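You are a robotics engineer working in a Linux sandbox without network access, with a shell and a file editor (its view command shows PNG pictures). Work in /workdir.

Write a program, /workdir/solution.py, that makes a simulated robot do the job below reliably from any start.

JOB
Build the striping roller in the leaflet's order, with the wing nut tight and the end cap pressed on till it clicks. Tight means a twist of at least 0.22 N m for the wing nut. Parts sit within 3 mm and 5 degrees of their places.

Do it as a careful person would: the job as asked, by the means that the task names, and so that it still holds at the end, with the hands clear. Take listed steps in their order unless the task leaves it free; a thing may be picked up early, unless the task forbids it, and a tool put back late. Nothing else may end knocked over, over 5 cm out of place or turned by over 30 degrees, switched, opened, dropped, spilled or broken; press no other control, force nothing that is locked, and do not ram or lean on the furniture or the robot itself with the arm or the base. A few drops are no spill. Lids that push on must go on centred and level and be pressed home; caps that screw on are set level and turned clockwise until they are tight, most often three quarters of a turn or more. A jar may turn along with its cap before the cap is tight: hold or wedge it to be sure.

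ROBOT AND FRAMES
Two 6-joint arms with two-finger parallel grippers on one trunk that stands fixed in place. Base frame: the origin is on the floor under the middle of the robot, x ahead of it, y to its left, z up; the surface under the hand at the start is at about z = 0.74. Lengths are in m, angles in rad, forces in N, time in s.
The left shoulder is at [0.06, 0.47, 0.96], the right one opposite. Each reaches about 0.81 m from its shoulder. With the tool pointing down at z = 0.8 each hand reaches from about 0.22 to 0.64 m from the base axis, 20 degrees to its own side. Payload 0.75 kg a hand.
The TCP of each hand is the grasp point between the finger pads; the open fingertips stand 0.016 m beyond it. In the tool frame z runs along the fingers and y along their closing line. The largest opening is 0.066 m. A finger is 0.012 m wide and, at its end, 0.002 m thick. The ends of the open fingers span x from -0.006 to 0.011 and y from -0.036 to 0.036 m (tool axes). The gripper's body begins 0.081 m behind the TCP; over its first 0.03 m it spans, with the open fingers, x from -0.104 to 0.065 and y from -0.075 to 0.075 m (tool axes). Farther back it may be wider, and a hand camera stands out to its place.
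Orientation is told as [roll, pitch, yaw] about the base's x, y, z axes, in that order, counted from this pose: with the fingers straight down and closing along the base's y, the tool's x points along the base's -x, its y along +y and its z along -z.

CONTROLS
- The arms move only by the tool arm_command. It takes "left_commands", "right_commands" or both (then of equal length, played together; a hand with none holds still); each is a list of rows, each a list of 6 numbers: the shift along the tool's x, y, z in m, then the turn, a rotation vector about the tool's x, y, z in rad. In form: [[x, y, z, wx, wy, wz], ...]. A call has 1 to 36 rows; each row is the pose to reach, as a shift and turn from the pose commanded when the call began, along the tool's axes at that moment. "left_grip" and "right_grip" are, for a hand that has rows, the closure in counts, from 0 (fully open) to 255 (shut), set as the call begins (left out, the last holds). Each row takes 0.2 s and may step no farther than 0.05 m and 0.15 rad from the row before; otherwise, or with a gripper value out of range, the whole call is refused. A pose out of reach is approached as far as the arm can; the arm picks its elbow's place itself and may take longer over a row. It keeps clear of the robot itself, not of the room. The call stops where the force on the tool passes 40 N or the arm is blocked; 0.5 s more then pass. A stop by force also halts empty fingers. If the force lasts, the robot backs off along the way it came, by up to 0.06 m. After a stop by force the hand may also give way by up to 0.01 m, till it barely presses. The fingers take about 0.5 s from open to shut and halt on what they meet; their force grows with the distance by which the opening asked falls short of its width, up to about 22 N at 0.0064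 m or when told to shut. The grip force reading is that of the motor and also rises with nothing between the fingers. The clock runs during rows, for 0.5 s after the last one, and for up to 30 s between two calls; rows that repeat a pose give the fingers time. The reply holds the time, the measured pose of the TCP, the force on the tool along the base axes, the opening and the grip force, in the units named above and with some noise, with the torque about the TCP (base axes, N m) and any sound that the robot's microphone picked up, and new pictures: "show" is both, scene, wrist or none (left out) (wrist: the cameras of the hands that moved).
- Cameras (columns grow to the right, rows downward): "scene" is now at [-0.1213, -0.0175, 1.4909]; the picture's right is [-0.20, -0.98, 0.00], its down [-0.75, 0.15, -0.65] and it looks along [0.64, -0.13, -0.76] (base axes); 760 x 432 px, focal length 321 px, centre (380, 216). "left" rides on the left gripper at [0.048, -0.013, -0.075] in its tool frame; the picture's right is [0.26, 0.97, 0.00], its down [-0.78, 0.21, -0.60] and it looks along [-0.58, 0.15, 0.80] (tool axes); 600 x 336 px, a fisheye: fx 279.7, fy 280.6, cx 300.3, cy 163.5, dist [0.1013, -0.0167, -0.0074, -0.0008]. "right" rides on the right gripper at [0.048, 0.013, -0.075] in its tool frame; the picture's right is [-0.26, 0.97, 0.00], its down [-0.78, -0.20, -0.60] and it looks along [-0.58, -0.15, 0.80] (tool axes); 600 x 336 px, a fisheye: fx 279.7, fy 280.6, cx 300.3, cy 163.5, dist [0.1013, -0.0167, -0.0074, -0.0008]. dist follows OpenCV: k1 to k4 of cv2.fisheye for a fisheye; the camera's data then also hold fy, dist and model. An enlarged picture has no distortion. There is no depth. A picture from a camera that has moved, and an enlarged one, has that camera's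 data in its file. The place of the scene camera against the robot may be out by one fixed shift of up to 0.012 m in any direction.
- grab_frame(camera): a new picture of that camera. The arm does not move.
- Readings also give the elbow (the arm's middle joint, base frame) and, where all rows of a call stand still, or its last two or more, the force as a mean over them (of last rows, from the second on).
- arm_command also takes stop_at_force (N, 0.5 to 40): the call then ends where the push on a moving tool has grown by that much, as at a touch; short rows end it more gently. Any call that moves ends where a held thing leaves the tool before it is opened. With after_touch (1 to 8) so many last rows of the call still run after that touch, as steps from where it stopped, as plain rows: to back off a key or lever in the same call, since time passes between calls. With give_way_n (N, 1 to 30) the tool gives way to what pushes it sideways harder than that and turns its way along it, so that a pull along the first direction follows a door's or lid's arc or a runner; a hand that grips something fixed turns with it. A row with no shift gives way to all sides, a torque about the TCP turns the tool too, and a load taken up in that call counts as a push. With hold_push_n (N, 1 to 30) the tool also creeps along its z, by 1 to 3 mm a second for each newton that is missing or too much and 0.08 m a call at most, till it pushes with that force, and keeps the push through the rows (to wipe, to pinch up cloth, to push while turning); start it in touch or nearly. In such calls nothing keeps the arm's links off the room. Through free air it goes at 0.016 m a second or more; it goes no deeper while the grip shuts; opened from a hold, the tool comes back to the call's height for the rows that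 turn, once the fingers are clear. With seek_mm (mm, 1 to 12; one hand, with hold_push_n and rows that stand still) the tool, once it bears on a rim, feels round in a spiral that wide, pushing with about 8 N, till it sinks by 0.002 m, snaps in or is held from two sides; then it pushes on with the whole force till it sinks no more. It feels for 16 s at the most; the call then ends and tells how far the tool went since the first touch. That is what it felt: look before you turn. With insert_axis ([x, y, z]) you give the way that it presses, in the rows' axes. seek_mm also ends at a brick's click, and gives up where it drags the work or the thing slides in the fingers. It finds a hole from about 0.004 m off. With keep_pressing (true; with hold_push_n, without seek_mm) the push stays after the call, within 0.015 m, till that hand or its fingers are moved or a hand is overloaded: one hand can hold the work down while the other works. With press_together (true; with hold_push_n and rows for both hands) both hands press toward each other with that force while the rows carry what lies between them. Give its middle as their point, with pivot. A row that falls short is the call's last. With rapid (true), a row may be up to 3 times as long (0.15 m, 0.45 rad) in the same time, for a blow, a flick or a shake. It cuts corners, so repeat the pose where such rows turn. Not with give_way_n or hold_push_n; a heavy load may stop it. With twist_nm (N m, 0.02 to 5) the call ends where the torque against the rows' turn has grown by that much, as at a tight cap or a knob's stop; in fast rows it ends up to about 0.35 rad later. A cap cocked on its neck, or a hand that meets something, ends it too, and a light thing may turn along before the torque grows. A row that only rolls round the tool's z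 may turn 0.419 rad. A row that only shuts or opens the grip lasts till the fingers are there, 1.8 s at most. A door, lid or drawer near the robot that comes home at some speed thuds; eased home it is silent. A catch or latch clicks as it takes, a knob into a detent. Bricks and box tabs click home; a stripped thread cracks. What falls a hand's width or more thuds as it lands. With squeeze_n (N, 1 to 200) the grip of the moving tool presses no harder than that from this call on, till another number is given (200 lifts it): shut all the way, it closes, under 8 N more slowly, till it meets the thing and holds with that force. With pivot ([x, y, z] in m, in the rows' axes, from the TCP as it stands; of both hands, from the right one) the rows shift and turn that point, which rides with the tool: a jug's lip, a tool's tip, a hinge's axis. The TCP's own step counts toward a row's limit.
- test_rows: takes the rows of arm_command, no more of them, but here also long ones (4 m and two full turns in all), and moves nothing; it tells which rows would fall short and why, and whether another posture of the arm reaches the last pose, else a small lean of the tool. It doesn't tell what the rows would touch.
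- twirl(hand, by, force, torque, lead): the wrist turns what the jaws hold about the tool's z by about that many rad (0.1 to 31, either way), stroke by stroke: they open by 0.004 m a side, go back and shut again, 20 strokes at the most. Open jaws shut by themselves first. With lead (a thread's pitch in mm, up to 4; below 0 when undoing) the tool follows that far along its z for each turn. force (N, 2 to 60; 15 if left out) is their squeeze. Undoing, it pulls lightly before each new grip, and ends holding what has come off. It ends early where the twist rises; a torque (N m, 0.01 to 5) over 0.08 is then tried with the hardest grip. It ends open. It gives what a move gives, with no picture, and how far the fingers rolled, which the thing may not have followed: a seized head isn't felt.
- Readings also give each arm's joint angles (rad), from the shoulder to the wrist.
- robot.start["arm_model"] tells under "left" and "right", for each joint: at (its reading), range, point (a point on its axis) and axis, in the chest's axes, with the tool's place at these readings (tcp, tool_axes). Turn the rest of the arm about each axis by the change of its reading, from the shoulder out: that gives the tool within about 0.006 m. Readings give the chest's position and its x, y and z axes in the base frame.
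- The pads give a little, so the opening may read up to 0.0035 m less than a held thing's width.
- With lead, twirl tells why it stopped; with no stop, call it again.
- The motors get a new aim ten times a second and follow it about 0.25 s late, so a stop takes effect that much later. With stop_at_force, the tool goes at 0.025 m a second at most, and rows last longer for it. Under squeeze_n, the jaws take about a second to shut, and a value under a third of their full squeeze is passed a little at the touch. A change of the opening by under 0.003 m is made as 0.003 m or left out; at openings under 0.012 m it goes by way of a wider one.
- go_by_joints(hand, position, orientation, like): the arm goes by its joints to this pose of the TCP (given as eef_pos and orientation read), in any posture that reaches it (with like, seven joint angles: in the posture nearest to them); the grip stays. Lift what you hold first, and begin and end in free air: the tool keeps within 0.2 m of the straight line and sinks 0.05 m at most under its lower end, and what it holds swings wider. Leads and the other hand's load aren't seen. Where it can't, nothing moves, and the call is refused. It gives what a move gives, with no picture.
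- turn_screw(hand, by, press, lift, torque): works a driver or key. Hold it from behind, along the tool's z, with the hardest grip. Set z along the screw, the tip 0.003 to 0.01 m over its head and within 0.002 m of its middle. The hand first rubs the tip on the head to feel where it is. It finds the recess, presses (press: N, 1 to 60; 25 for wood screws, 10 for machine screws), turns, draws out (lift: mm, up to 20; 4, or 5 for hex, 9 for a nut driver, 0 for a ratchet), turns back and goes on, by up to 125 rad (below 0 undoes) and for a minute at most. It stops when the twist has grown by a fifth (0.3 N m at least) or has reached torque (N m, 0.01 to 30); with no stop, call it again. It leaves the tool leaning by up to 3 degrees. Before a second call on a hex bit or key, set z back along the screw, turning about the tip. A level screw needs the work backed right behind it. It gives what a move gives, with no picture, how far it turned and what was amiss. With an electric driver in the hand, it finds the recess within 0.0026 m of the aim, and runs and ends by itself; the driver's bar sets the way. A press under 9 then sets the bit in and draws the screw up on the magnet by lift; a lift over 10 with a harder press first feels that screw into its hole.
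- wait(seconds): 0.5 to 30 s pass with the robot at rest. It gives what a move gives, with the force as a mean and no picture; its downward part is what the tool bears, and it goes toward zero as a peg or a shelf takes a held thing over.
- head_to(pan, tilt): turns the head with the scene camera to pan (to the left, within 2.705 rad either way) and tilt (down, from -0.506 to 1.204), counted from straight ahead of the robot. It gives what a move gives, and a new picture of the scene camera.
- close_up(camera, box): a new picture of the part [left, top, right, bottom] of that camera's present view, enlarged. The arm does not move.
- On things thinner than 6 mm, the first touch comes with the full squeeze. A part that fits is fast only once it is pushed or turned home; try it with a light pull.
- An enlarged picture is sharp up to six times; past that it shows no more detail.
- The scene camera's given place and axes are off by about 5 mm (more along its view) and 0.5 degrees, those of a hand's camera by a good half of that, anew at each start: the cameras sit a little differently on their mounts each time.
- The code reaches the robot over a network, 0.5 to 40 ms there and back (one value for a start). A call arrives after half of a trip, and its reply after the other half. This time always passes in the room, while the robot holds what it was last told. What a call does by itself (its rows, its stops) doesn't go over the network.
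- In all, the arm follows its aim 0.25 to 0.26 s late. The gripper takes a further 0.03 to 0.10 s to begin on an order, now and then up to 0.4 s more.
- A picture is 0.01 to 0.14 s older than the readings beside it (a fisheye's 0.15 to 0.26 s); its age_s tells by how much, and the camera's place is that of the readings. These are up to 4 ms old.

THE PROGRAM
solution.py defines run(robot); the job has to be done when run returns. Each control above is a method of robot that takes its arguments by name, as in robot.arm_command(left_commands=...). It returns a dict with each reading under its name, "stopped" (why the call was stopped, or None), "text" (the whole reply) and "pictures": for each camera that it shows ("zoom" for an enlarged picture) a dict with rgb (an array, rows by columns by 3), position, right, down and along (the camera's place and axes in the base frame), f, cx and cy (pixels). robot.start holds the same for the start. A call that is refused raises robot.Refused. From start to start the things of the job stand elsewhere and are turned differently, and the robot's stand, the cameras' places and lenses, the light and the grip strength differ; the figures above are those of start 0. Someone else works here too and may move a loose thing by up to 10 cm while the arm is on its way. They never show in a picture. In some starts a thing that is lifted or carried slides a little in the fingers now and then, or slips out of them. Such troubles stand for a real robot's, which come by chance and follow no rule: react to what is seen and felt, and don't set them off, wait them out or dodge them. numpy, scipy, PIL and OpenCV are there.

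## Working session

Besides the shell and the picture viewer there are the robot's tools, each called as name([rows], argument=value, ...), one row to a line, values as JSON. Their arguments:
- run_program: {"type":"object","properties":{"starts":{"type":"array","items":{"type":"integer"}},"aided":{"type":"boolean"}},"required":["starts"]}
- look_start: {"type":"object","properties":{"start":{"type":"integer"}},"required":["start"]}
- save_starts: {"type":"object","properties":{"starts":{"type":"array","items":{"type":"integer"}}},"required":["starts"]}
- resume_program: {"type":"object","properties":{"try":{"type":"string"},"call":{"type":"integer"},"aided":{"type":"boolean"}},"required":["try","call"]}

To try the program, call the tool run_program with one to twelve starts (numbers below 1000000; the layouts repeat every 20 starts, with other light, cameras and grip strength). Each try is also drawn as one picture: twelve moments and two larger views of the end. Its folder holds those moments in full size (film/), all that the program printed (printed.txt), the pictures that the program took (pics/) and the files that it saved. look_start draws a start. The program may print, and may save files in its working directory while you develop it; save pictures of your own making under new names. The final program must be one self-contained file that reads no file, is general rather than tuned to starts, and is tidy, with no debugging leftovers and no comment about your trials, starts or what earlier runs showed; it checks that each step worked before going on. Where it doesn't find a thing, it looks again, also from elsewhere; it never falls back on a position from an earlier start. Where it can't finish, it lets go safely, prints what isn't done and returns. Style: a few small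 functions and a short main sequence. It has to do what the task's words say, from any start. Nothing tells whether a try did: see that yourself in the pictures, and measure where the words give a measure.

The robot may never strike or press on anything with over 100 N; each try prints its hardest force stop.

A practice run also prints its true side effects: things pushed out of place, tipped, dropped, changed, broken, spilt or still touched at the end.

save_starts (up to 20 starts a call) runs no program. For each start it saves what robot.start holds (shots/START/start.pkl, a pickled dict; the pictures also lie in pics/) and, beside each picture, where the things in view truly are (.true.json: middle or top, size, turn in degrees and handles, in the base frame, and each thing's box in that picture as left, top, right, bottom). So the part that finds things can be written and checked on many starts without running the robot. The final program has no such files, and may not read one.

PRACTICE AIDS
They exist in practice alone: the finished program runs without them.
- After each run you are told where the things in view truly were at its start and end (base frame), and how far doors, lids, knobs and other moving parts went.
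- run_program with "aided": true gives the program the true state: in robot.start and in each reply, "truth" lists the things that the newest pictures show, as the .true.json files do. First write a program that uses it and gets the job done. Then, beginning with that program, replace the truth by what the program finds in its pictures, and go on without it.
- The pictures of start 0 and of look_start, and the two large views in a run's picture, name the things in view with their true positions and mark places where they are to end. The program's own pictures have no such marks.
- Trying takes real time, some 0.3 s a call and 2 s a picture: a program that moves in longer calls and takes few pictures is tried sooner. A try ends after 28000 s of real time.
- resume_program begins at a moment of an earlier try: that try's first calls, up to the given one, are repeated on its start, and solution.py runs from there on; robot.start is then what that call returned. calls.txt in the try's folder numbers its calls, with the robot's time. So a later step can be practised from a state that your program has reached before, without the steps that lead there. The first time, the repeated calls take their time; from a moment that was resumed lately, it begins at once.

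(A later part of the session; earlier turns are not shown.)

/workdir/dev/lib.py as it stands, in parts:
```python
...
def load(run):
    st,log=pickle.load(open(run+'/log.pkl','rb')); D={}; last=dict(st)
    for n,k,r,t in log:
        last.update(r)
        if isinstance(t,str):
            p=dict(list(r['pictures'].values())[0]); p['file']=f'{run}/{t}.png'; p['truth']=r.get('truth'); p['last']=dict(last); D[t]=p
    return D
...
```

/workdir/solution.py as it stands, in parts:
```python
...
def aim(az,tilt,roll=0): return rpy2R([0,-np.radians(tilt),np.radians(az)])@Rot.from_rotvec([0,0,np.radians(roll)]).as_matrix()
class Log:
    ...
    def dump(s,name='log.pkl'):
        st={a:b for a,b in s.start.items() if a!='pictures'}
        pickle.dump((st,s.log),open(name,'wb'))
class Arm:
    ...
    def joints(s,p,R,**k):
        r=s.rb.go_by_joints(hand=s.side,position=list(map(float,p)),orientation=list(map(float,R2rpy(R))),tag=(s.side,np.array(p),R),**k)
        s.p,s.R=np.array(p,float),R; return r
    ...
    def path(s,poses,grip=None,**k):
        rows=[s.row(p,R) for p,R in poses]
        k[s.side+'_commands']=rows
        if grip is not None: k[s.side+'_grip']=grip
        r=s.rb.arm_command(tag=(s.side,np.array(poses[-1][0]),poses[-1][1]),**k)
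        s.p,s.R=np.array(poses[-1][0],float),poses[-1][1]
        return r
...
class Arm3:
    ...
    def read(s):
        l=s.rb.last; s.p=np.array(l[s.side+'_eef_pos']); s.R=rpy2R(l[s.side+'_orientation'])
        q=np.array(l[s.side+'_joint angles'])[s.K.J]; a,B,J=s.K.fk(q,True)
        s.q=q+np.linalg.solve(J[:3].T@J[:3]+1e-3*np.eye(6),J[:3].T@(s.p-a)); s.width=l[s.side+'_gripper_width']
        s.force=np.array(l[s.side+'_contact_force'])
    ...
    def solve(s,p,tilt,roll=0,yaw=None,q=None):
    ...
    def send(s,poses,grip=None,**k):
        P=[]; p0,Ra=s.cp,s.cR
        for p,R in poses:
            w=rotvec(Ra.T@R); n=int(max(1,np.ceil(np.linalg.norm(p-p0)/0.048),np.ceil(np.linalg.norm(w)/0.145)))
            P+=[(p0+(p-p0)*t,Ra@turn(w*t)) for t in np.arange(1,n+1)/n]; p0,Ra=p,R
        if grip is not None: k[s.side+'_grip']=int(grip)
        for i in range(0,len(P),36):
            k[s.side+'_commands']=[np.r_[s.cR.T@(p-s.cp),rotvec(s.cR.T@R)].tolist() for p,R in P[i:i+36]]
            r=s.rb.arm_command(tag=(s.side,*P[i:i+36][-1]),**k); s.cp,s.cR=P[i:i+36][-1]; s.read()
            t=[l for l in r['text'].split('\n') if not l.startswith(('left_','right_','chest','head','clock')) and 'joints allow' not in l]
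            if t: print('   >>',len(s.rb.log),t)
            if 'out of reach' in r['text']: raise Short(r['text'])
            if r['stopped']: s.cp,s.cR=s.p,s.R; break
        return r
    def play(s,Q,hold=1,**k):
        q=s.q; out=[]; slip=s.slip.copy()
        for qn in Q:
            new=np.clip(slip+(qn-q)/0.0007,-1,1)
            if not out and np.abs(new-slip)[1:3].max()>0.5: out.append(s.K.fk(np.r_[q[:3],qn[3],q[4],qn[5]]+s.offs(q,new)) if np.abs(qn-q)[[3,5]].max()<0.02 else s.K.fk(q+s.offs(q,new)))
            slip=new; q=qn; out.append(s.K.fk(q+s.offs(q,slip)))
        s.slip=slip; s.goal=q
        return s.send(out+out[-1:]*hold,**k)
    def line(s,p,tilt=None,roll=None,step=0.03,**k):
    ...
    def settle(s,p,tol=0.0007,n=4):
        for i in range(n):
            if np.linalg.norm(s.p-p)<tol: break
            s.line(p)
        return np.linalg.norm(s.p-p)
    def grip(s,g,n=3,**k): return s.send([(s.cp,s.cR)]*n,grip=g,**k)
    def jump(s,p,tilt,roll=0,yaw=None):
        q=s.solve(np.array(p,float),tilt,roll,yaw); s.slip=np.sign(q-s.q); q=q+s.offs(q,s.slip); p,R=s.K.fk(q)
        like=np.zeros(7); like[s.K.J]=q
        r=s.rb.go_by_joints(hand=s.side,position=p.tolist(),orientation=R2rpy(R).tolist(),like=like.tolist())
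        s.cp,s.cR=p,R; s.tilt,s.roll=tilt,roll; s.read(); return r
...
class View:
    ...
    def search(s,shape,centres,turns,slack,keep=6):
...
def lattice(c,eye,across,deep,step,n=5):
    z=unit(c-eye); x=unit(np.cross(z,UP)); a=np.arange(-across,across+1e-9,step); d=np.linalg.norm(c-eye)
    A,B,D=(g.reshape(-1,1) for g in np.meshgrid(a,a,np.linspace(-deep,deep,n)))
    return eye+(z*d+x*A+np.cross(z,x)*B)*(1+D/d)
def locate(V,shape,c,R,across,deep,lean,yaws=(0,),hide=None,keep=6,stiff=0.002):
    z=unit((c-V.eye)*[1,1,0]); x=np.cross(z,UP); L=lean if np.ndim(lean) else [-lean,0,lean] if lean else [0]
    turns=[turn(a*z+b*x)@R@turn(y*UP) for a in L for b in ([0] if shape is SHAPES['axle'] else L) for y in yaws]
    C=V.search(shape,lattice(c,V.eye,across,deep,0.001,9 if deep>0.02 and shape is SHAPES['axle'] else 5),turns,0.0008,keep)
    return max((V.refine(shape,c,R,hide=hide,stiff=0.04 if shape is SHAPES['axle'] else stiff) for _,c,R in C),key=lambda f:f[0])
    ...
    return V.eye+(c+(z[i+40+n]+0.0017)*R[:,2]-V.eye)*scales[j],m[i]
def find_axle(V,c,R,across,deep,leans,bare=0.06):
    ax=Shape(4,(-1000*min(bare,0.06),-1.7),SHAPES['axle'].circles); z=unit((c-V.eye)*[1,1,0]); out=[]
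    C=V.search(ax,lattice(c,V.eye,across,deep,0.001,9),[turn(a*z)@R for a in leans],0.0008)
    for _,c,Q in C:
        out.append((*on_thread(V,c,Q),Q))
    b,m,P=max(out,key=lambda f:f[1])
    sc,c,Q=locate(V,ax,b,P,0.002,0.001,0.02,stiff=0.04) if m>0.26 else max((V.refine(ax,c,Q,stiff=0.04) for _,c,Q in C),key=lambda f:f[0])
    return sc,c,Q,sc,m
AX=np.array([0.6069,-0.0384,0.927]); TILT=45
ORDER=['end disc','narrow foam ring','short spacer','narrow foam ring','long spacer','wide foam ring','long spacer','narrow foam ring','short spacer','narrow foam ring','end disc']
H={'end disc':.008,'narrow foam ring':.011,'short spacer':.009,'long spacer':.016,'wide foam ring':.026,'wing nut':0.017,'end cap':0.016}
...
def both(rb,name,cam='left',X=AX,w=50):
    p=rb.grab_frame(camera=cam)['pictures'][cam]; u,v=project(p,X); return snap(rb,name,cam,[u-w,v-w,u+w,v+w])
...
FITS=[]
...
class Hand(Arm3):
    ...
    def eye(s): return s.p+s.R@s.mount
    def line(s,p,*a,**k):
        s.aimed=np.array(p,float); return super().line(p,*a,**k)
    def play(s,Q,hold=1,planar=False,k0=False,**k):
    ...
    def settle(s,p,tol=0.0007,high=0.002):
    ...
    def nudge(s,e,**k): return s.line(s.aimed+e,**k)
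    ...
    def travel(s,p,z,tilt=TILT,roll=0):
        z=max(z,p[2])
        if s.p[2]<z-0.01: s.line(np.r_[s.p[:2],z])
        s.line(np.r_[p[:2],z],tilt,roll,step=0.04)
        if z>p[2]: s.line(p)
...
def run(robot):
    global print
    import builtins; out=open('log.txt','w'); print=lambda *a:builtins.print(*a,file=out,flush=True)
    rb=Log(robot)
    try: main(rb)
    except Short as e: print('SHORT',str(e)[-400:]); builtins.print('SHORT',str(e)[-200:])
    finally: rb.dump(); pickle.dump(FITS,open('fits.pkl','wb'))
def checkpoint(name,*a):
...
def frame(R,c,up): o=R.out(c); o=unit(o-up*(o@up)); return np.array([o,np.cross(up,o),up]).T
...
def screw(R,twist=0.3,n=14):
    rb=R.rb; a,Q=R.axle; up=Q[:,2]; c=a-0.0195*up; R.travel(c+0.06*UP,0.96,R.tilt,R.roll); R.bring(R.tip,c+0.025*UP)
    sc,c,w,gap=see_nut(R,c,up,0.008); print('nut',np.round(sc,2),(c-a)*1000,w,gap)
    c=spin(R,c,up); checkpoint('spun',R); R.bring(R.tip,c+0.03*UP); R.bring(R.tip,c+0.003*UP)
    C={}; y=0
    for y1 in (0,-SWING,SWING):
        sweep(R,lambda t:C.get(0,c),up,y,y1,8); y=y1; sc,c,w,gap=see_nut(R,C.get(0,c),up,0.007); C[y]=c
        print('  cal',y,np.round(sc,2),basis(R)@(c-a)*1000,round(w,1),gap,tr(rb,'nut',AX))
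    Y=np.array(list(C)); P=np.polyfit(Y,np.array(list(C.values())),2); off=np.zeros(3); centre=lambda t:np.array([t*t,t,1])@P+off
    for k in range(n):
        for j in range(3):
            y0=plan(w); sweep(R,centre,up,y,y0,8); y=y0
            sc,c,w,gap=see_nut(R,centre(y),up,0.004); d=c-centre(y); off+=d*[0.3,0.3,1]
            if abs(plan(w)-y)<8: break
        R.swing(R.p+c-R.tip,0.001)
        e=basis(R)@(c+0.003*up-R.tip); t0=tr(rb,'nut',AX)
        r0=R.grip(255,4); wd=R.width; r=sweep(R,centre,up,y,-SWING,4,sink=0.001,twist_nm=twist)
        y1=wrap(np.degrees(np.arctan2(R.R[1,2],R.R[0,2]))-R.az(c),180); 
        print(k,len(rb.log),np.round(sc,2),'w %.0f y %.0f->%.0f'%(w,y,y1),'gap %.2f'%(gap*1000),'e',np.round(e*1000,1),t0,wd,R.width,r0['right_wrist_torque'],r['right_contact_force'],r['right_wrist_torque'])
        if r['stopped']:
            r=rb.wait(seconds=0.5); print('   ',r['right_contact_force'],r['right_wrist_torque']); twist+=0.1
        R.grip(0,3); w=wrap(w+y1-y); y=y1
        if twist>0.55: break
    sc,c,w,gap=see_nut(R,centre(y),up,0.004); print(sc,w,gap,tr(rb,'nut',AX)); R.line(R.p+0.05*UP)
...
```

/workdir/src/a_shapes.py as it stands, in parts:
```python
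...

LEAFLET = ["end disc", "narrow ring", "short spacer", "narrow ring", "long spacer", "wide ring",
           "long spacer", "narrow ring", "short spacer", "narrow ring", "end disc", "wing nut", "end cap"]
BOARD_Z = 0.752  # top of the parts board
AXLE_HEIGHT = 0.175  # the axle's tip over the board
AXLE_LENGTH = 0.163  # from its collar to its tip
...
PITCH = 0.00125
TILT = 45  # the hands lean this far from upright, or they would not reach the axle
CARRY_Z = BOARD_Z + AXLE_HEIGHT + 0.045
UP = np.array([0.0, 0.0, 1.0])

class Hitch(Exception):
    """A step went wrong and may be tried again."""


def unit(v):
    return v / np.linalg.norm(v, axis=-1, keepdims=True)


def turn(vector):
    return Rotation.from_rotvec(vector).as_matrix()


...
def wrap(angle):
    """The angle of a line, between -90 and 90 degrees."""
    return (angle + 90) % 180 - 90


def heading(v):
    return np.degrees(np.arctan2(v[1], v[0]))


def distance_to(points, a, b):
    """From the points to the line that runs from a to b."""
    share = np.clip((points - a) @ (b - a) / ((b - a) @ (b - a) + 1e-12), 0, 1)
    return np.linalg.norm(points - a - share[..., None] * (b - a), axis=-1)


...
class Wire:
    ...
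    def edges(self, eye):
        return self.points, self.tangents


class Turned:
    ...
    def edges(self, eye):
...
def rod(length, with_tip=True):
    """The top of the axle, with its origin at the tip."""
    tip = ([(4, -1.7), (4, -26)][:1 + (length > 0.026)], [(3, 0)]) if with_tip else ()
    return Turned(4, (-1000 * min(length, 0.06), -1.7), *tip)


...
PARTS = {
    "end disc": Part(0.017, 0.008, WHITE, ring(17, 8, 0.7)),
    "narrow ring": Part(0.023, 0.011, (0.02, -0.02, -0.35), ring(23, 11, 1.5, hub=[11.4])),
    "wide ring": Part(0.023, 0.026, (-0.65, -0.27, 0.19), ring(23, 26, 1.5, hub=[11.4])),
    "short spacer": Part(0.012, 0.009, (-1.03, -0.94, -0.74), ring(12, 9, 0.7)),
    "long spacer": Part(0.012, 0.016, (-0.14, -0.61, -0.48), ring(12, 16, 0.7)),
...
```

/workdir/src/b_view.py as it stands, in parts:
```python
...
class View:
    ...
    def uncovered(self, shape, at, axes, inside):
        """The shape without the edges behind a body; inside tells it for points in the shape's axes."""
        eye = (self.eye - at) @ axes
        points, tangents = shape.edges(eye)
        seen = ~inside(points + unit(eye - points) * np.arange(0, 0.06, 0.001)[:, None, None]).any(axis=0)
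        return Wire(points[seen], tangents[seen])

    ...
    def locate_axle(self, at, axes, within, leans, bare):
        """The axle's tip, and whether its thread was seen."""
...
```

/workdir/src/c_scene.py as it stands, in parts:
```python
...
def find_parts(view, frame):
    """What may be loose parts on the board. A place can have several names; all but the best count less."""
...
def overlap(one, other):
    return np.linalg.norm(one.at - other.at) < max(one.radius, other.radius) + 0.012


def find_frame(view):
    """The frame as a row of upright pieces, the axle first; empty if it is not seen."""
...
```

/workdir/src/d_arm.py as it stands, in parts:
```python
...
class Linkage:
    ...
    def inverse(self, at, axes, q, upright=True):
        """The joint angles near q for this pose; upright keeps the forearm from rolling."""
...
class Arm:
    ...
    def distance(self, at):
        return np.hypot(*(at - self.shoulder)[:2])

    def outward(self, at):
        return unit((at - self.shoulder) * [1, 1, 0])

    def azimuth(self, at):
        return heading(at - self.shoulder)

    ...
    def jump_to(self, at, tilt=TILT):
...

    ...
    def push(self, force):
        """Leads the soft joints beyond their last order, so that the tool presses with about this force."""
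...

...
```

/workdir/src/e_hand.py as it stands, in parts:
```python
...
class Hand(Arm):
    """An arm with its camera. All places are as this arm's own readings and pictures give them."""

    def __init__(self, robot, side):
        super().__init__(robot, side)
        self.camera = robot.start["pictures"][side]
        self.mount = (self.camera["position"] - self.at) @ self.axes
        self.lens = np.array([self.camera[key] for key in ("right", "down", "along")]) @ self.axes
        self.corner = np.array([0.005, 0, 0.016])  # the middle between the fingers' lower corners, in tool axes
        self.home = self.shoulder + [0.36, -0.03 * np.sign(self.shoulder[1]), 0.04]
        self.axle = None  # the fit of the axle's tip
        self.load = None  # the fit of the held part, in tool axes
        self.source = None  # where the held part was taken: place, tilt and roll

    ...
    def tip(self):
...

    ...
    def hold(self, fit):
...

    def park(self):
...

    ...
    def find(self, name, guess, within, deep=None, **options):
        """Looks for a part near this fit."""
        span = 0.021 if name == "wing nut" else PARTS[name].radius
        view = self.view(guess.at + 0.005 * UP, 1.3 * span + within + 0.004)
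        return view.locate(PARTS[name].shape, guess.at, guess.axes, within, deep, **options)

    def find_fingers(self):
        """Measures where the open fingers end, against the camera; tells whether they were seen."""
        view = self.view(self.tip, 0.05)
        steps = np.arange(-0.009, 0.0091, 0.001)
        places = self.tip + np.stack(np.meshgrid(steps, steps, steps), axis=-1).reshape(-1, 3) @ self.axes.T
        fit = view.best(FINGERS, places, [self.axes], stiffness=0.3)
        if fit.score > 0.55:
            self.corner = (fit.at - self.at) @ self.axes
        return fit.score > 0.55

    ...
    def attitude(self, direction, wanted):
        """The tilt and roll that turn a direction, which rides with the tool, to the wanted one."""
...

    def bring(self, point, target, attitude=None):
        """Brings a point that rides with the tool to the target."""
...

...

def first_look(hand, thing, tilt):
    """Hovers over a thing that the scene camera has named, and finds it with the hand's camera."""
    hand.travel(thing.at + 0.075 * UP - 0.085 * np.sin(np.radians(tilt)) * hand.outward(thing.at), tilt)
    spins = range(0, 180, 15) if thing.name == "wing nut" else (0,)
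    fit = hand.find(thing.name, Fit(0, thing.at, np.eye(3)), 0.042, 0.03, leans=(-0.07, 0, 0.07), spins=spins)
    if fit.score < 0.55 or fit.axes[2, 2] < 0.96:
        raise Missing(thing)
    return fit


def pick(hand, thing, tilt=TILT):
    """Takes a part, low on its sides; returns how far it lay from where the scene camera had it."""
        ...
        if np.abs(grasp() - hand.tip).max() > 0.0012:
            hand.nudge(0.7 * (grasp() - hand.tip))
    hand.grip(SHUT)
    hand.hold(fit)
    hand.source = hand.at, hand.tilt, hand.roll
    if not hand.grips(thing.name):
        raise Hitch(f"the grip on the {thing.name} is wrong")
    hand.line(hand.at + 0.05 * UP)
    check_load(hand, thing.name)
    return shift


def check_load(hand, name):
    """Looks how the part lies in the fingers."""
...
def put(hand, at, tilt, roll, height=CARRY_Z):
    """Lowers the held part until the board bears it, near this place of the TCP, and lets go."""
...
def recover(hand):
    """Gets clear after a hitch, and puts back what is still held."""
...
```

```bash
cd /workdir; python3 - <<'E'
s=open('src/a_shapes.py').read()
s=s.replace('''    """A step went wrong and may be tried again."""
''','''    """A step went wrong and may be tried again."""


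class Stop(Hitch):
    """A move ended early; the second argument holds the robot's words."""


class Missing(Hitch):
    """A hand did not find the thing in the second argument."""
''')
s=s.replace('''or they would not reach the axle
''','''or they would not reach the axle
STEEP = 5  # the left hand's lean when it has to turn the wing nut
''')
open('src/a_shapes.py','w').write(s)
s=open('src/e_hand.py').read()
s=s.replace("raise Missing(thing)",'raise Missing(f"the {thing.name} was not found", thing)')
s=s.replace('''        span = 0.021 if name == "wing nut" else PARTS[name].radius
        view = self.view(guess.at + 0.005 * UP, 1.3 * span + within + 0.004)
''','''        view = self.view(guess.at + 0.005 * UP, 1.3 * span_of(name) + within + 0.004)
''')
s=s.replace("        self.source = None","        self.post = None  # from where it watches the axle\n        self.source = None")
open('src/e_hand.py','w').write(s)
s=open('src/a_shapes.py').read()
s=s.rstrip('\n')+'''


def span_of(name):
    return 0.021 if name == "wing nut" else PARTS[name].radius


'''
open('src/a_shapes.py','w').write(s)
E
cat > src/f_fetch.py <<'E'
# -------------------------------------------------------------------------------- fetching parts

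class Bench:
    """The two hands and what is known of the work."""

    def __init__(self, robot):
        self.robot, self.head = robot, None
        self.left, self.right = self.hands = Hand(robot, "left"), Hand(robot, "right")
        self.frame = []  # its pieces, as the scene camera has them
        self.spots = []  # places that surely lie on the board
        self.misses = []  # things that the scene camera named and no hand found
        self.bare = AXLE_LENGTH  # how much of the axle is still free

    def views(self):
        """Pictures of the board with the hands out of the way, from one head pose after the other."""
        for hand in self.hands:
            hand.park()
        height, width = self.robot.start["pictures"]["scene"]["rgb"].shape[:2]
        for pose in HEAD_POSES:
            if pose != self.head:
                self.robot.head_to(pan=pose[0], tilt=pose[1])
                self.head = pose
            box = [0.25 * width, 0.25 * height, 0.75 * width, 0.75 * height]
            yield View(self.robot.close_up(camera="scene", box=box)["pictures"]["zoom"])


def room(hand, at, obstacles):
    """How far the fingers and the leaning gripper stay from the obstacles when they grip here."""
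    at, out = at[:2], hand.outward(at)[:2]
    jaw, gaps = 0.036 * np.array([-out[1], out[0]]), []
    for thing in obstacles:
        gaps.append(distance_to(thing.at[:2], at - jaw, at + jaw) - thing.radius - 0.008)
        if thing.height > 0.02:
            body = at - max(0, 0.115 - thing.height) * out, at - (0.09 + thing.height) * out
            gaps.append(distance_to(thing.at[:2], *body) - thing.radius - 0.06)
    return min(gaps)


def free_spot(bench, obstacles, left_reach=0.64):
    """A clear place on the board at which both hands can grip."""
    def merit(at):
        clear = min(np.linalg.norm(at - thing.at) - thing.radius - 0.025 for thing in obstacles)
        beyond = max(0, bench.left.distance(at) - left_reach, bench.right.distance(at) - 0.65)
        gaps = [room(hand, at, obstacles) for hand in bench.hands]
        return min(0.03, clear, *gaps) - 2 * beyond - 0.02 * abs(bench.right.distance(at) - 0.58)

    return max(bench.spots, key=merit)


def find_axle(hand, guess, stands):
    """Closes in on the axle's tip over these stands, each given as how far short of it and over it."""
    fit, within, leans = Fit(0, guess, np.eye(3)), 0.045, np.arange(-0.15, 0.16, 0.03)
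    for short, over in stands:
        for aside in (0, 0.01, -0.01, 0.02):
            hand.post = fit.at - short * hand.outward(guess) + (over + aside) * UP
            hand.travel(hand.post, height=0)
            view = hand.view(fit.at - 0.02 * UP, within + 0.025)
            found, sure = view.locate_axle(fit.at, fit.axes, within, leans, 0.06)
            if found.score > (0.55 if sure else 0.7 if aside == 0.02 else 1):
                break
        else:
            raise Hitch("the axle was not found")
        fit, within, leans = found, 0.02, (-0.03, 0, 0.03)
    hand.axle = fit


def prepare(bench):
    """Finds the frame and the board; then each hand finds its own fingers and the axle."""
    for hand in bench.hands:
        hand.jump_to(hand.home)
    for view in bench.views():
        bench.frame = find_frame(view)
        things = [thing for thing in find_parts(view, bench.frame) if thing.score > 0.66]
        if bench.frame and len(things) > 5:
            break
    else:
        raise Hitch("the frame and the parts were not found")
    hull = cv2.convexHull(np.float32([thing.at[:2] for thing in things + bench.frame[:1]]))
    bench.spots = [np.r_[at, BOARD_Z] for at in PLAN[::6, ::6].reshape(-1, 2)
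                   if cv2.pointPolygonTest(hull, tuple(at), False) >= 0]
    spot = free_spot(bench, things + bench.frame)
    for hand, stands in zip(bench.hands, ([(0.15, 0.02), (0.15, 0.04)], [(0.14, 0.02), (0.07, 0.02), (0.02, 0.02)])):
        for short in (0.08, 0.11, 0.05, 0.14):
            hand.travel(spot - short * hand.outward(spot) + 0.125 * UP, tilt=0)
            if hand.find_fingers():
                break
        else:
            raise Hitch(f"the {hand.side} camera did not find its fingers")
        hand.travel(np.r_[hand.at[:2], CARRY_Z])
        find_axle(hand, bench.frame[0].at + AXLE_HEIGHT * UP, stands)
        hand.park()


def choose(bench, name, favoured):
    """The part of this name that is best to take, the hand for it, and what else stands on the board."""
    options = []
    for view in bench.views():
        things = find_parts(view, bench.frame)
        for thing in (thing for thing in things if thing.name == name):
            others = [other for other in things if not overlap(thing, other)] + bench.frame
            doubt = 8 * max(0, 0.72 - thing.score) + 2 * sum(overlap(thing, miss) for miss in bench.misses)
            for hand in bench.hands:
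                reach = hand.distance(thing.at)
                effort = (hand is not favoured) + 1.5 * (reach > 0.69) + 1.5 * (room(hand, thing.at, others) < 0)
                if reach < 0.73:
                    options.append((doubt + effort + reach / 2, doubt, thing, hand, others))
        if any(option[1] < 1 for option in options):
            break
    if not options:
        raise Hitch(f"no {name} was seen within reach")
    return min(options, key=lambda option: option[0])[2:]


def pass_on(bench, hand, thing, others, shift):
    """Sets the held part down where both hands reach it; from a steep grip, with the wings along the right arm."""
    spot, roll = free_spot(bench, others, 0.56 if thing.name == "wing nut" else 0.64), hand.roll
    if hand.tilt == STEEP:
        wings = heading(hand.held.axes[:, 0]) + hand.azimuth(spot) - hand.azimuth(hand.at)
        roll = wrap(roll + wings - bench.right.azimuth(spot))
    low = all(room(hand, at, bench.frame) > 0.01 for at in np.linspace(thing.at, spot, 12))
    at = spot + shift - aim(hand.azimuth(spot), hand.tilt, roll) @ hand.load.at
    put(hand, at, hand.tilt, roll, at[2] + 0.05 if low else CARRY_Z)


def fetch(bench, name):
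    """Gets a part of this name into the right hand; the wing nut is first laid so that its hub can be gripped."""
    ready = name != "wing nut"
    for _ in range(4):
        thing, hand, others = choose(bench, name, bench.right if ready else bench.left)
        steep = name == "wing nut" and hand is bench.left and hand.distance(thing.at) < 0.585
        shift = pick(hand, thing, STEEP if steep else TILT)
        if ready and hand is bench.right:
            return
        pass_on(bench, hand, thing, others, shift)
        ready = ready or steep
    raise Hitch(f"the {name} did not get into the right hand's reach")


E
cat > src/g_mount.py <<'E'
# -------------------------------------------------------------------------------- work at the axle

def watch(left, length, tilt=TILT):
    """Looks from the left hand's post at this length of the axle's top; returns the view and the tip."""
    left.travel(left.post, tilt, height=0)
    view = left.view(left.axle.at - length / 2 * UP, 0.035 + 0.4 * length)
    fit = view.locate(rod(length), left.axle.at, left.axle.axes, 0.012, 0.002, stiffness=STIFF)
    at = view.eye + unit(fit.at - view.eye) * np.linalg.norm(left.axle.at - view.eye)
    return view, fit._replace(at=at) if fit.score > 0.55 else left.axle


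def rod_under(view, axle, held, part, bare):
    """Moves the axle sideways in the view onto what shows of it under the held part; also gives that side."""
    def in_part(points):
        x, y, z = np.moveaxis((axle.at + points @ axle.axes.T - held.at) @ held.axes, -1, 0)
        return (np.hypot(x, y) < part.radius + 0.001) & (z > -0.001) & (z < part.height + 0.001)

    shape = view.uncovered(rod(bare, with_tip=False), axle.at, axle.axes, in_part)
    if len(shape.points) < 8:
        raise Hitch("the axle is hidden")
    fit = view.locate(shape, axle.at, axle.axes, 0.005, 0.001, stiffness=STIFF if bare > 0.04 else 0.15)
    side = unit(np.cross(fit.axes[:, 2], axle.at - view.eye))
    return fit._replace(at=axle.at + (fit.at - axle.at) @ side * side), side


def gauge(bench, name):
    """By both hands' cameras: the way across to the axle, the gap over its tip, and the lean of the held part."""
    left, right, part = bench.left, bench.right, PARTS[name]
    view = right.view(right.held.at - 0.005 * UP, max(1.3 * span_of(name) + 0.008, 0.03))
    held = view.locate(part.shape, right.held.at, right.held.axes, 0.002)
    if held.score < 0.5 or not right.grips(name):
        check_load(right, name)
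        held = right.held
    right.hold(held)
    axle, side = rod_under(view, right.axle, held, part, bench.bare)
    up = axle.axes[:, 2]
    to_left = turn(np.cross(up, left.axle.axes[:, 2]))
    view = left.view(left.axle.at + 0.003 * UP, 0.042)
    at, axes = left.axle.at + to_left @ (held.at - axle.at), to_left @ held.axes
    held2 = view.locate(view.uncovered(part.shape, at, axes, right.in_fingers), at, axes, 0.006, 0.003, (-0.04, 0, 0.04))
    axle2, side2 = rod_under(view, left.axle, held2, part, bench.bare)
    if min(axle.score, held2.score, axle2.score) < 0.25:
        raise Hitch(f"the {name} and the axle cannot be made out")
    rise2 = unit(np.cross(side2, axle2.at - view.eye))
    way, way2 = axle.at - held.at, axle2.at - held2.at
    way = np.linalg.solve([side, side2 @ to_left, rise2 @ to_left], [way @ side, way2 @ side2, way2 @ rise2])
    leans = [(up - held.axes[:, 2]) @ side, (axle2.axes - held2.axes)[:, 2] @ side2, 0]
    right.axle = axle._replace(at=held.at + way)
    return way - way @ up * up, -way @ up, np.linalg.solve([side, side2 @ to_left, up], leans)


def thread(bench, name):
    """Lines the held part up over the axle and lowers it, again and again until it is seen to be on."""
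    hand = bench.right
    hand.travel(hand.axle.at + 0.05 * UP, hand.tilt, hand.roll)
    check_load(hand, name)
    bench.left.axle = watch(bench.left, min(bench.bare, 0.05))[1]
    hand.bring(hand.held.at, hand.axle.at + 0.014 * UP, hand.attitude(hand.held.axes[:, 2], hand.axle.axes[:, 2]))
    for _ in range(18):
        across, gap, lean = gauge(bench, name)
        up = hand.axle.axes[:, 2]
        if gap < (-0.0012 if name == "end cap" else -0.003) and np.linalg.norm(across) < 0.002:
            return
        if gap > 0.007 and np.linalg.norm(lean) > 0.025:
            hand.bring(hand.held.at, hand.held.at + across + (0.009 - gap) * up, hand.attitude(up, unit(up + lean)))
        else:
            hand.settle(hand.at + across + (0.0042 - gap) * up)
            if 0.0005 < gap < 0.008 and np.linalg.norm(across) < 0.003:
                hand.nudge(-0.012 * up, step=0.003, planar=True)
    raise Hitch(f"the {name} did not go onto the axle")


def press_home(hand):
    """Presses the held cap straight down, harder and harder, until it clicks."""
    for force in range(5, 41, 5):
        if "click" in hand.push(-force * hand.axle.axes[:, 2]):
            hand.line(hand.at, planar=True)
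            return
    hand.line(hand.at, planar=True)
    raise Hitch("the end cap did not click")


def let_go(hand):
    hand.grip(OPEN)
    hand.load = None
    hand.line(hand.at - 0.04 * hand.outward(hand.at) + 0.06 * UP)


def depth_on_axle(bench, name):
    """How far under the axle's tip the foot of a part of this name is seen, or None."""
    part, steep = PARTS[name], bench.bare > 0.06
    view, axle = watch(bench.left, bench.bare - part.height * steep, 20 if steep else TILT)
    axle = axle if steep else bench.left.axle
    up = axle.axes[:, 2]
    side = unit(np.cross(up, axle.at - view.eye))
    places = np.array([axle.at - depth * up + aside * side for aside in np.arange(-0.005, 0.0051, 0.001)
                       for depth in np.arange(0, bench.bare + 0.008, 0.001)])
    spins = range(0, 180, 10) if name == "wing nut" else (0,)
    fit = view.best(part.shape, places, [axle.axes @ turn(np.radians(spin) * UP) for spin in spins], STIFF)
    sight = unit(np.cross(side, fit.at - view.eye))
    return (axle.at - view.eye) @ sight / (up @ sight) if fit.score > 0.45 else None


def mount(bench, name):
    """Puts one part on the axle, with new tries after a hitch, until it is seen there."""
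    trouble = f"the {name} is not seen on the axle"
    for _ in range(6):
        try:
            fetch(bench, name)
            thread(bench, name)
            if name == "end cap":
                press_home(bench.right)
            else:
                bench.right.nudge((-0.006 if name == "wing nut" else -0.01) * bench.right.axle.axes[:, 2], step=0.004)
            let_go(bench.right)
        except Hitch as hitch:
            trouble = hitch.args[0]
            bench.misses += hitch.args[1:] if isinstance(hitch, Missing) else ()
            for hand in bench.hands:
                recover(hand)
        if depth_on_axle(bench, name) is not None:
            bench.bare -= PARTS[name].height
            bench.misses.clear()
            return
    raise Hitch(trouble)


E
cat > src/h_nut.py <<'E'
# ---------------------------------------------------------------------------------- the wing nut
# The hand cannot stand over the axle, so it turns the nut in strokes, swinging round it while it
# leans. Yaw and wings are angles from the arm's own direction, and a stroke lowers both.

SWING = 33  # as far as the arm can yaw, either way
TWIST = 0.35  # N m; well over the 0.22 that counts as tight


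def axes_at(hand, at):
    up = hand.axle.axes[:, 2]
    side = unit(np.cross(up, hand.outward(at)))
    return np.c_[np.cross(side, up), side, up]


def stance(hand, at, yaw, q):
    """Joint angles that set the fingertips on both sides of this point of the axle."""
    axes = axes_at(hand, at) @ aim(yaw, TILT)
    return hand.linkage.inverse(at - axes @ hand.corner, axes, q, upright=False)


def sweep(hand, track, start, end, step=8, **options):
    """Swings from yaw to yaw, with the fingertips at the places that track gives for each."""
    path = [hand.q]
    for yaw in np.linspace(start, end, int(abs(end - start) / step) + 2)[1:]:
        path.append(stance(hand, track(yaw), yaw, path[-1]))
    hand.play(path[1:], **options)


def see_nut(hand, at, within):
    """The place of the nut's foot, the angle of its wings, and its gap to the end disc."""
    axes, shape, disc = axes_at(hand, at), PARTS["wing nut"].shape, PARTS["end disc"]
    view = hand.view(at + 0.004 * UP, 0.03 + within)
    turns = [axes @ turn(np.radians(spin) * UP) for spin in range(0, 180, 5)]
    fits = [view.search(shape, view.lattice(at, within, within, 3), turns[i:i + 6], keep=1)[0] for i in range(0, 36, 6)]
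    fits = [view.refine(shape, fit, [STIFF, STIFF, FREE]) for fit in sorted(fits, key=lambda fit: -fit.score)[:3]]
    nut = max(fits, key=lambda fit: fit.score)
    if nut.score < 0.45:
        raise Hitch("the wing nut is not seen on the axle")
    up = nut.axes[:, 2]
    under = view.best(disc.shape, nut.at - np.arange(0.006, 0.02, 0.0005)[:, None] * up, [nut.axes], STIFF)
    return nut.at, wrap(heading(nut.axes[:, 0] @ axes)), (nut.at - under.at) @ up - disc.height


def yaw_to_grip(wings):
    """The yaw that starts the longest stroke, with the fingers either on the hub or on the wings' tips."""
    grips = [min(SWING, angle + play) for angle, play in ((wings, 25), (wrap(wings + 90), 5))
             if angle - play < SWING + 5]
    return max(grips)


def learn_track(hand):
    """Where the nut's foot seems to be, which changes with the yaw: a row of x, y, z for each of yaw², yaw and 1."""
    up = hand.axle.axes[:, 2]
    hand.travel(hand.axle.at + 0.045 * UP)
    hand.bring(hand.tip, hand.axle.at + 0.005 * up)
    yaws, places = [0, 0, -SWING, SWING], [see_nut(hand, hand.axle.at - 0.022 * up, 0.01)[0]]
    for start, end in zip(yaws, yaws[1:]):
        middle = places[min(1, len(places) - 1)]
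        sweep(hand, lambda yaw: middle + 0.014 * up, start, end)
        places.append(see_nut(hand, middle, 0.009)[0])
    return np.polyfit(yaws[1:], places[1:], 2)


def turn_nut(hand):
    """Turns the nut stroke by stroke, until two strokes have ended on the twist with the nut on the disc."""
    up, curve = hand.axle.axes[:, 2], learn_track(hand)

    def foot(yaw):
        return np.array([yaw ** 2, yaw, 1]) @ curve

    def track(yaw):
        return foot(yaw) + 0.004 * up

    yaw, goal, stops = SWING, SWING, 0
    for _ in range(100):
        sweep(hand, track, yaw, goal, grip=OPEN, pause=4 * (hand.width < 0.06))
        yaw = goal
        at, wings, gap = see_nut(hand, foot(yaw), 0.004)
        curve[2] += (at - foot(yaw)) * [0.3, 0.3, 1]
        goal = yaw_to_grip(wings)
        if abs(goal - yaw) > 8:
            continue
        try:
            sweep(hand, track, yaw, -SWING, 4 if gap < 0.0015 else 8, grip=SHUT, pause=4, twist_nm=TWIST)
            yaw, goal, stops = -SWING, yaw_to_grip(wrap(wings - SWING - yaw)), 0
        except Stop:
            hand.grip(OPEN)
            hand.send([(hand.sent[0] + 0.03 * UP, hand.sent[1])])
            hand.jump(stance(hand, foot(0) + 0.035 * up, 0, hand.q))
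            yaw, stops = 0, (stops + 1) * (gap < 0.001)
            if stops == 2:
                return
    raise Hitch("the wing nut did not get tight")


def tighten(bench):
    bench.left.park()
    for attempts_left in (2, 1, 0):
        try:
            turn_nut(bench.right)
            return let_go(bench.right)
        except Hitch:
            recover(bench.right)
            if not attempts_left:
                raise


E
cat > src/i_run.py <<'E'
# --------------------------------------------------------------------------------------- the job

def run(robot):
    bench, steps = Bench(robot), list(LEAFLET)
    try:
        prepare(bench)
        while steps:
            mount(bench, steps[0])
            if steps[0] == "wing nut":
                tighten(bench)
            steps.pop(0)
        print("The roller is built.")
    except Hitch as hitch:
        print(f"Not done: {', '.join(steps)}; {hitch.args[0]}.")
    for hand in bench.hands:
        try:
            recover(hand) if steps else hand.park()
        except Hitch:
            print(f"The {hand.side} hand could not be cleared.")
E
cat > dev/trace.py <<'E'


# ======================= development overlay (not part of the final program)
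import pickle, functools, time, builtins, traceback
np.set_printoptions(precision=4, suppress=True, linewidth=200)
OUT = open('log.txt', 'w'); FITS = []; RB = []
def say(*a): builtins.print(*a, file=OUT, flush=True)
NM = {'narrow ring': 'narrow foam ring', 'wide ring': 'wide foam ring'}
class Log:
    def __init__(s, robot):
        s.r = robot; s.start = robot.start; s.Refused = robot.Refused; s.log = []; s.last = dict(robot.start)
    def __getattr__(s, n):
        def f(**k):
            r = getattr(s.r, n)(**k)
            q = {a: b for a, b in r.items() if a != 'pictures'}
            q['pictures'] = {c: {a: b for a, b in p.items() if a != 'rgb'} for c, p in r.get('pictures', {}).items()}
            s.log.append((n, k, q, None)); s.last.update(r)
            if n in ('arm_command', 'go_by_joints'):
                t = [l for l in r['text'].split('\n') if not l.startswith(('left_', 'right_', 'chest', 'head', 'clock')) and 'joints allow' not in l]
                if t or r['stopped']: say('   >>', len(s.log), r['stopped'], t, r['right_contact_force'], r['right_wrist_torque'])
            return r
        return f
def tr(name, near=None):
    T = [t for t in RB[0].last.get('truth', []) if t['name'] == NM.get(name, name)]
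    if not T: return ''
    t = min(T, key=lambda t: np.linalg.norm(np.array(t['centre']) - (near if near is not None else [0.605, -0.039, 0.95]))); return t['centre'], t['tilt'], t['yaw']
def mm(v): return np.round(np.array(v) * 1000, 1).tolist()
def stamp(): return '#%d t%.0f' % (len(RB[0].log), RB[0].last['clock'])
def traced(name, show, owner=None):
    f = getattr(owner, name) if owner else globals()[name]
    def g(*a, **k):
        n = len(FITS)
        try: r = f(*a, **k)
        except Hitch as h:
            say(' ', stamp(), name, 'HITCH', h.args[0], 'fits', n, [round(x[2][0], 2) for x in FITS[n:]][-6:]); raise
        say(' ', stamp(), name, 'f%d' % n, [round(float(x[2][0]), 2) for x in FITS[n:]][:8] if name not in ('pick', 'mount', 'thread') else '', *show(r, *a, **k)); return r
    setattr(owner, name, g) if owner else globals().__setitem__(name, g)
_init, _best = View.__init__, View.best
def init(s, p): _init(s, p); s.n = len(RB[0].log)
def best(s, shape, *a, **k):
    f = _best(s, shape, *a, **k); FITS.append((s.n, shape.edges((s.eye - f.at) @ f.axes)[0], tuple(f))); return f
View.__init__, View.best = init, best
_refine = View.refine
def refine(s, shape, first, stiffness):
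    f = _refine(s, shape, first, stiffness)
    if np.ndim(stiffness): FITS.append((s.n, shape.edges((s.eye - f.at) @ f.axes)[0], tuple(f)))
    return f
View.refine = refine
def B(h): o = h.outward(h.at); return np.array([o, np.cross(UP, o), UP])
traced('find_fingers', lambda r, h: (h.side, mm(h.corner)), Hand)
traced('find_axle', lambda r, h, g, s: (h.side, mm(B(h) @ (h.axle.at - g)), B(h) @ h.axle.axes[:, 2]))
traced('choose', lambda r, b, n, f: (n, r[1].side, r[0].at[:2], round(r[0].score, 2), 'room', mm(room(r[1], r[0].at, r[2])), len(r[2]) - len(b.frame)))
traced('free_spot', lambda r, b, o, *a: (r[:2], [mm(room(h, r, o)) for h in b.hands]))
traced('first_look', lambda r, h, t, tilt: (mm(r.at - t.at), r.axes[:, 2]))
traced('check_load', lambda r, h, n: (h.width, mm(B(h) @ (h.tip - h.held.at)), tr(n, h.at)))
traced('pick', lambda r, h, t, *a: ([round(float(x[2][0]), 2) for x in FITS[-4:-1]],))
traced('put', lambda r, h, at, *a: (mm(h.at - at - 0.07 * UP),))
traced('watch', lambda r, l, *a: (mm(r[1].at - l.axle.at),))
traced('gauge', lambda r, b, n: ('e', mm(B(b.right)[:2] @ r[0]), 'gap', mm(r[1]), 'lean', np.round(np.degrees(B(b.right)[:2] @ r[2]), 1).tolist(), tr(n)))
traced('depth_on_axle', lambda r, b, n: (r and mm(r), mm(b.bare), tr(n)))
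traced('see_nut', lambda r, h, at, w: (mm(B(h) @ (r[0] - at)), 'tip', mm(B(h) @ (h.tip - r[0])), 'wings %.0f' % r[1], 'gap', mm(r[2]), tr('wing nut')))
traced('sweep', lambda r, h, t, a, b, *c, **k: ('%.0f -> %.0f' % (a, b), h.width, RB[0].last['right_contact_force'], RB[0].last['right_wrist_torque']))
traced('push', lambda r, h, f: (np.round(f), h.at, RB[0].last['right_contact_force']), Arm)
traced('recover', lambda r, h: (h.side,))
BENCH = []
def state(b):
    return {h.side: {k: v for k, v in h.__dict__.items() if k not in ('robot', 'camera', 'linkage')} for h in b.hands}, {k: v for k, v in b.__dict__.items() if k not in ('robot', 'left', 'right', 'hands')}
def plain(x):
    if isinstance(x, Fit): return ('Fit', *x)
    if isinstance(x, Thing): return ('Thing', *x)
    if isinstance(x, dict): return {k: plain(v) for k, v in x.items()}
    if isinstance(x, (list, tuple)): return type(x)(plain(v) for v in x)
    return x
POINTS = {}
def checkpoint(label, b):
    POINTS[len(RB[0].log)] = label, pickle.dumps(plain(state(b))); say('POINT', label, stamp())
_mount, _tighten = mount, tighten
def mount(b, name): checkpoint(name, b); _mount(b, name)
def tighten(b): checkpoint('tighten', b); _tighten(b)
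_run = run
def run(robot):
    rb = Log(robot); RB.append(rb)
    try: globals().get('main', _run)(rb)
    except Exception: say(traceback.format_exc()); builtins.print(traceback.format_exc()[-600:])
    finally:
        st = {a: b for a, b in rb.start.items() if a != 'pictures'}
        st['cameras'] = {c: {a: (b.shape if a == 'rgb' else b) for a, b in p.items()} for c, p in rb.start['pictures'].items()}
        pickle.dump((st, rb.log), open('log.pkl', 'wb')); pickle.dump(FITS, open('fits.pkl', 'wb')); pickle.dump(POINTS, open('points.pkl', 'wb'))
E
cat > build.sh <<'E'
cd /workdir; cat src/*.py "$@" > solution.py; python3 -m pyflakes solution.py 2>/dev/null; cd /tmp && python3 -c "exec(open('/workdir/solution.py').read())"
E
cat > /tmp/short.py <<'E'
LEAFLET[3:] = []
E
sh build.sh dev/trace.py /tmp/short.py; wc solution.py
```

```text
 1270  8201 63705 solution.py
```

run_program(starts=[1,4,7], aided=true)

```text
start 1: the program ran to its end; ended at 322 s after 247 calls; force stops 0; side effects: none; picture: runs/031_start1/film.png
truly, at the start (base frame, m): end disc middle [0.541, 0.181, 0.756], turned -135.0 degrees; narrow foam ring middle [0.658, 0.191, 0.757], turned -135.0 degrees; short spacer middle [0.59, 0.23, 0.756], turned -135.0 degrees; narrow foam ring middle [0.714, 0.248, 0.757], turned -135.0 degrees; long spacer middle [0.336, -0.025, 0.76], turned -135.0 degrees; wide foam ring middle [0.318, -0.148, 0.765], turned -135.0 degrees; long spacer middle [0.29, -0.071, 0.76], turned -135.0 degrees; narrow foam ring middle [0.375, -0.092, 0.757], turned -135.0 degrees; short spacer middle [0.636, 0.276, 0.756], turned -135.0 degrees; narrow foam ring middle [0.689, 0.329, 0.757], turned -135.0 degrees; end disc middle [0.385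, 0.025, 0.756], turned -135.0 degrees; wing nut middle [0.488, 0.127, 0.76], turned -135.0 degrees; end cap middle [0.431, 0.071, 0.76], turned -135.0 degrees; roller frame middle [0.541, -0.102, 0.84], turned -135.0 degrees; roller parts board middle [0.544, 0.021, 0.789], turned -135.0 degrees
truly, at the end (base frame, m): end disc middle [0.541, 0.181, 0.756], turned -135.0 degrees; narrow foam ring middle [0.658, 0.191, 0.757], turned -135.0 degrees; short spacer middle [0.605, -0.039, 0.787], turned -180.0 degrees; narrow foam ring middle [0.714, 0.248, 0.757], turned -135.0 degrees; long spacer middle [0.336, -0.025, 0.76], turned -135.0 degrees; wide foam ring middle [0.318, -0.148, 0.765], turned -135.0 degrees; long spacer middle [0.29, -0.071, 0.76], turned -135.0 degrees; narrow foam ring middle [0.375, -0.092, 0.757], turned -135.0 degrees; short spacer middle [0.636, 0.276, 0.756], turned -135.0 degrees; narrow foam ring middle [0.605, -0.039, 0.777], turned 166.0 degrees; end disc middle [0.605, -0.04, 0.768], turned -135.0 degrees; wing nut middle [0.488, 0.127, 0.76], turned -135.0 degrees; end cap middle [0.431, 0.071, 0.76], turned -135.0 degrees; striped cloth middle [0.644, -0.595, 0.766], its own corners [[0.602, -0.541, 0.741], [0.556, -0.676, 0.741], [0.563, -0.645, 0.797], [0.777, -0.5, 0.741]], 18% lying open; roller frame middle [0.541, -0.103, 0.84], turned -135.0 degrees
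The roller is built.

start 4: the program ran to its end; ended at 401 s after 311 calls; force stops 0; side effects: none; picture: runs/031_start4/film.png
truly, at the start (base frame, m): end disc middle [0.541, 0.181, 0.756], turned -135.0 degrees; narrow foam ring middle [0.658, 0.191, 0.757], turned -135.0 degrees; short spacer middle [0.59, 0.23, 0.756], turned -135.0 degrees; narrow foam ring middle [0.714, 0.248, 0.757], turned -135.0 degrees; long spacer middle [0.336, -0.025, 0.76], turned -135.0 degrees; wide foam ring middle [0.318, -0.148, 0.765], turned -135.0 degrees; long spacer middle [0.29, -0.071, 0.76], turned -135.0 degrees; narrow foam ring middle [0.375, -0.092, 0.757], turned -135.0 degrees; short spacer middle [0.636, 0.276, 0.756], turned -135.0 degrees; narrow foam ring middle [0.689, 0.329, 0.757], turned -135.0 degrees; end disc middle [0.385, 0.025, 0.756], turned -135.0 degrees; wing nut middle [0.488, 0.127, 0.76], turned -135.0 degrees; end cap middle [0.431, 0.071, 0.76], turned -135.0 degrees; roller frame middle [0.541, -0.102, 0.84], turned -135.0 degrees; roller parts board middle [0.544, 0.021, 0.789], turned -135.0 degrees
truly, at the end (base frame, m): end disc middle [0.604, -0.039, 0.768], turned -173.0 degrees; narrow foam ring middle [0.658, 0.191, 0.757], turned -135.0 degrees; short spacer middle [0.604, -0.038, 0.787], turned -151.0 degrees; narrow foam ring middle [0.714, 0.248, 0.757], turned -135.0 degrees; long spacer middle [0.336, -0.025, 0.76], turned -135.0 degrees; wide foam ring middle [0.318, -0.148, 0.765], turned -135.0 degrees; long spacer middle [0.29, -0.071, 0.76], turned -135.0 degrees; narrow foam ring middle [0.375, -0.092, 0.757], turned -135.0 degrees; short spacer middle [0.636, 0.276, 0.756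], turned -135.0 degrees; narrow foam ring middle [0.605, -0.039, 0.777], turned -166.0 degrees; end disc middle [0.415, -0.024, 0.756], turned -134.0 degrees; wing nut middle [0.488, 0.127, 0.76], turned -135.0 degrees; end cap middle [0.431, 0.071, 0.76], turned -135.0 degrees; striped cloth middle [0.644, -0.595, 0.766], its own corners [[0.602, -0.541, 0.741], [0.556, -0.676, 0.741], [0.563, -0.645, 0.797], [0.777, -0.5, 0.741]], 18% lying open; roller frame middle [0.541, -0.103, 0.84], turned -135.0 degrees
The roller is built.

start 7: the program ran to its end; ended at 37 s after 23 calls; force stops 0; side effects: none; picture: runs/031_start7/film.png
truly, at the start (base frame, m): end disc middle [0.541, 0.181, 0.756], turned -135.0 degrees; narrow foam ring middle [0.658, 0.191, 0.757], turned -135.0 degrees; short spacer middle [0.59, 0.23, 0.756], turned -135.0 degrees; narrow foam ring middle [0.714, 0.248, 0.757], turned -135.0 degrees; long spacer middle [0.336, -0.025, 0.76], turned -135.0 degrees; wide foam ring middle [0.318, -0.148, 0.765], turned -135.0 degrees; long spacer middle [0.29, -0.071, 0.76], turned -135.0 degrees; narrow foam ring middle [0.375, -0.092, 0.757], turned -135.0 degrees; short spacer middle [0.636, 0.276, 0.756], turned -135.0 degrees; narrow foam ring middle [0.689, 0.329, 0.757], turned -135.0 degrees; end disc middle [0.385, 0.025, 0.756], turned -135.0 degrees; wing nut middle [0.488, 0.127, 0.76], turned -135.0 degrees; end cap middle [0.431, 0.071, 0.76], turned -135.0 degrees; roller frame middle [0.541, -0.102, 0.84], turned -135.0 degrees; roller parts board middle [0.544, 0.021, 0.789], turned -135.0 degrees
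truly, at the end (base frame, m): end disc middle [0.541, 0.181, 0.756], turned -135.0 degrees; narrow foam ring middle [0.658, 0.191, 0.757], turned -135.0 degrees; short spacer middle [0.59, 0.23, 0.756], turned -135.0 degrees; narrow foam ring middle [0.714, 0.248, 0.757], turned -135.0 degrees; long spacer middle [0.336, -0.025, 0.76], turned -135.0 degrees; wide foam ring middle [0.318, -0.148, 0.765], turned -135.0 degrees; long spacer middle [0.29, -0.071, 0.76], turned -135.0 degrees; narrow foam ring middle [0.375, -0.092, 0.757], turned -135.0 degrees; short spacer middle [0.636, 0.276, 0.756], turned -135.0 degrees; narrow foam ring middle [0.689, 0.329, 0.757], turned -135.0 degrees; end disc middle [0.385, 0.025, 0.756], turned -135.0 degrees; wing nut middle [0.488, 0.127, 0.76], turned -135.0 degrees; end cap middle [0.431, 0.071, 0.76], turned -135.0 degrees; striped cloth middle [0.644, -0.595, 0.766], its own corners [[0.602, -0.541, 0.741], [0.556, -0.676, 0.741], [0.563, -0.645, 0.797], [0.777, -0.5, 0.741]], 18% lying open; roller frame middle [0.541, -0.102, 0.84], turned -135.0 degrees
Not done: end disc, narrow ring, short spacer; a place is out of reach.
```

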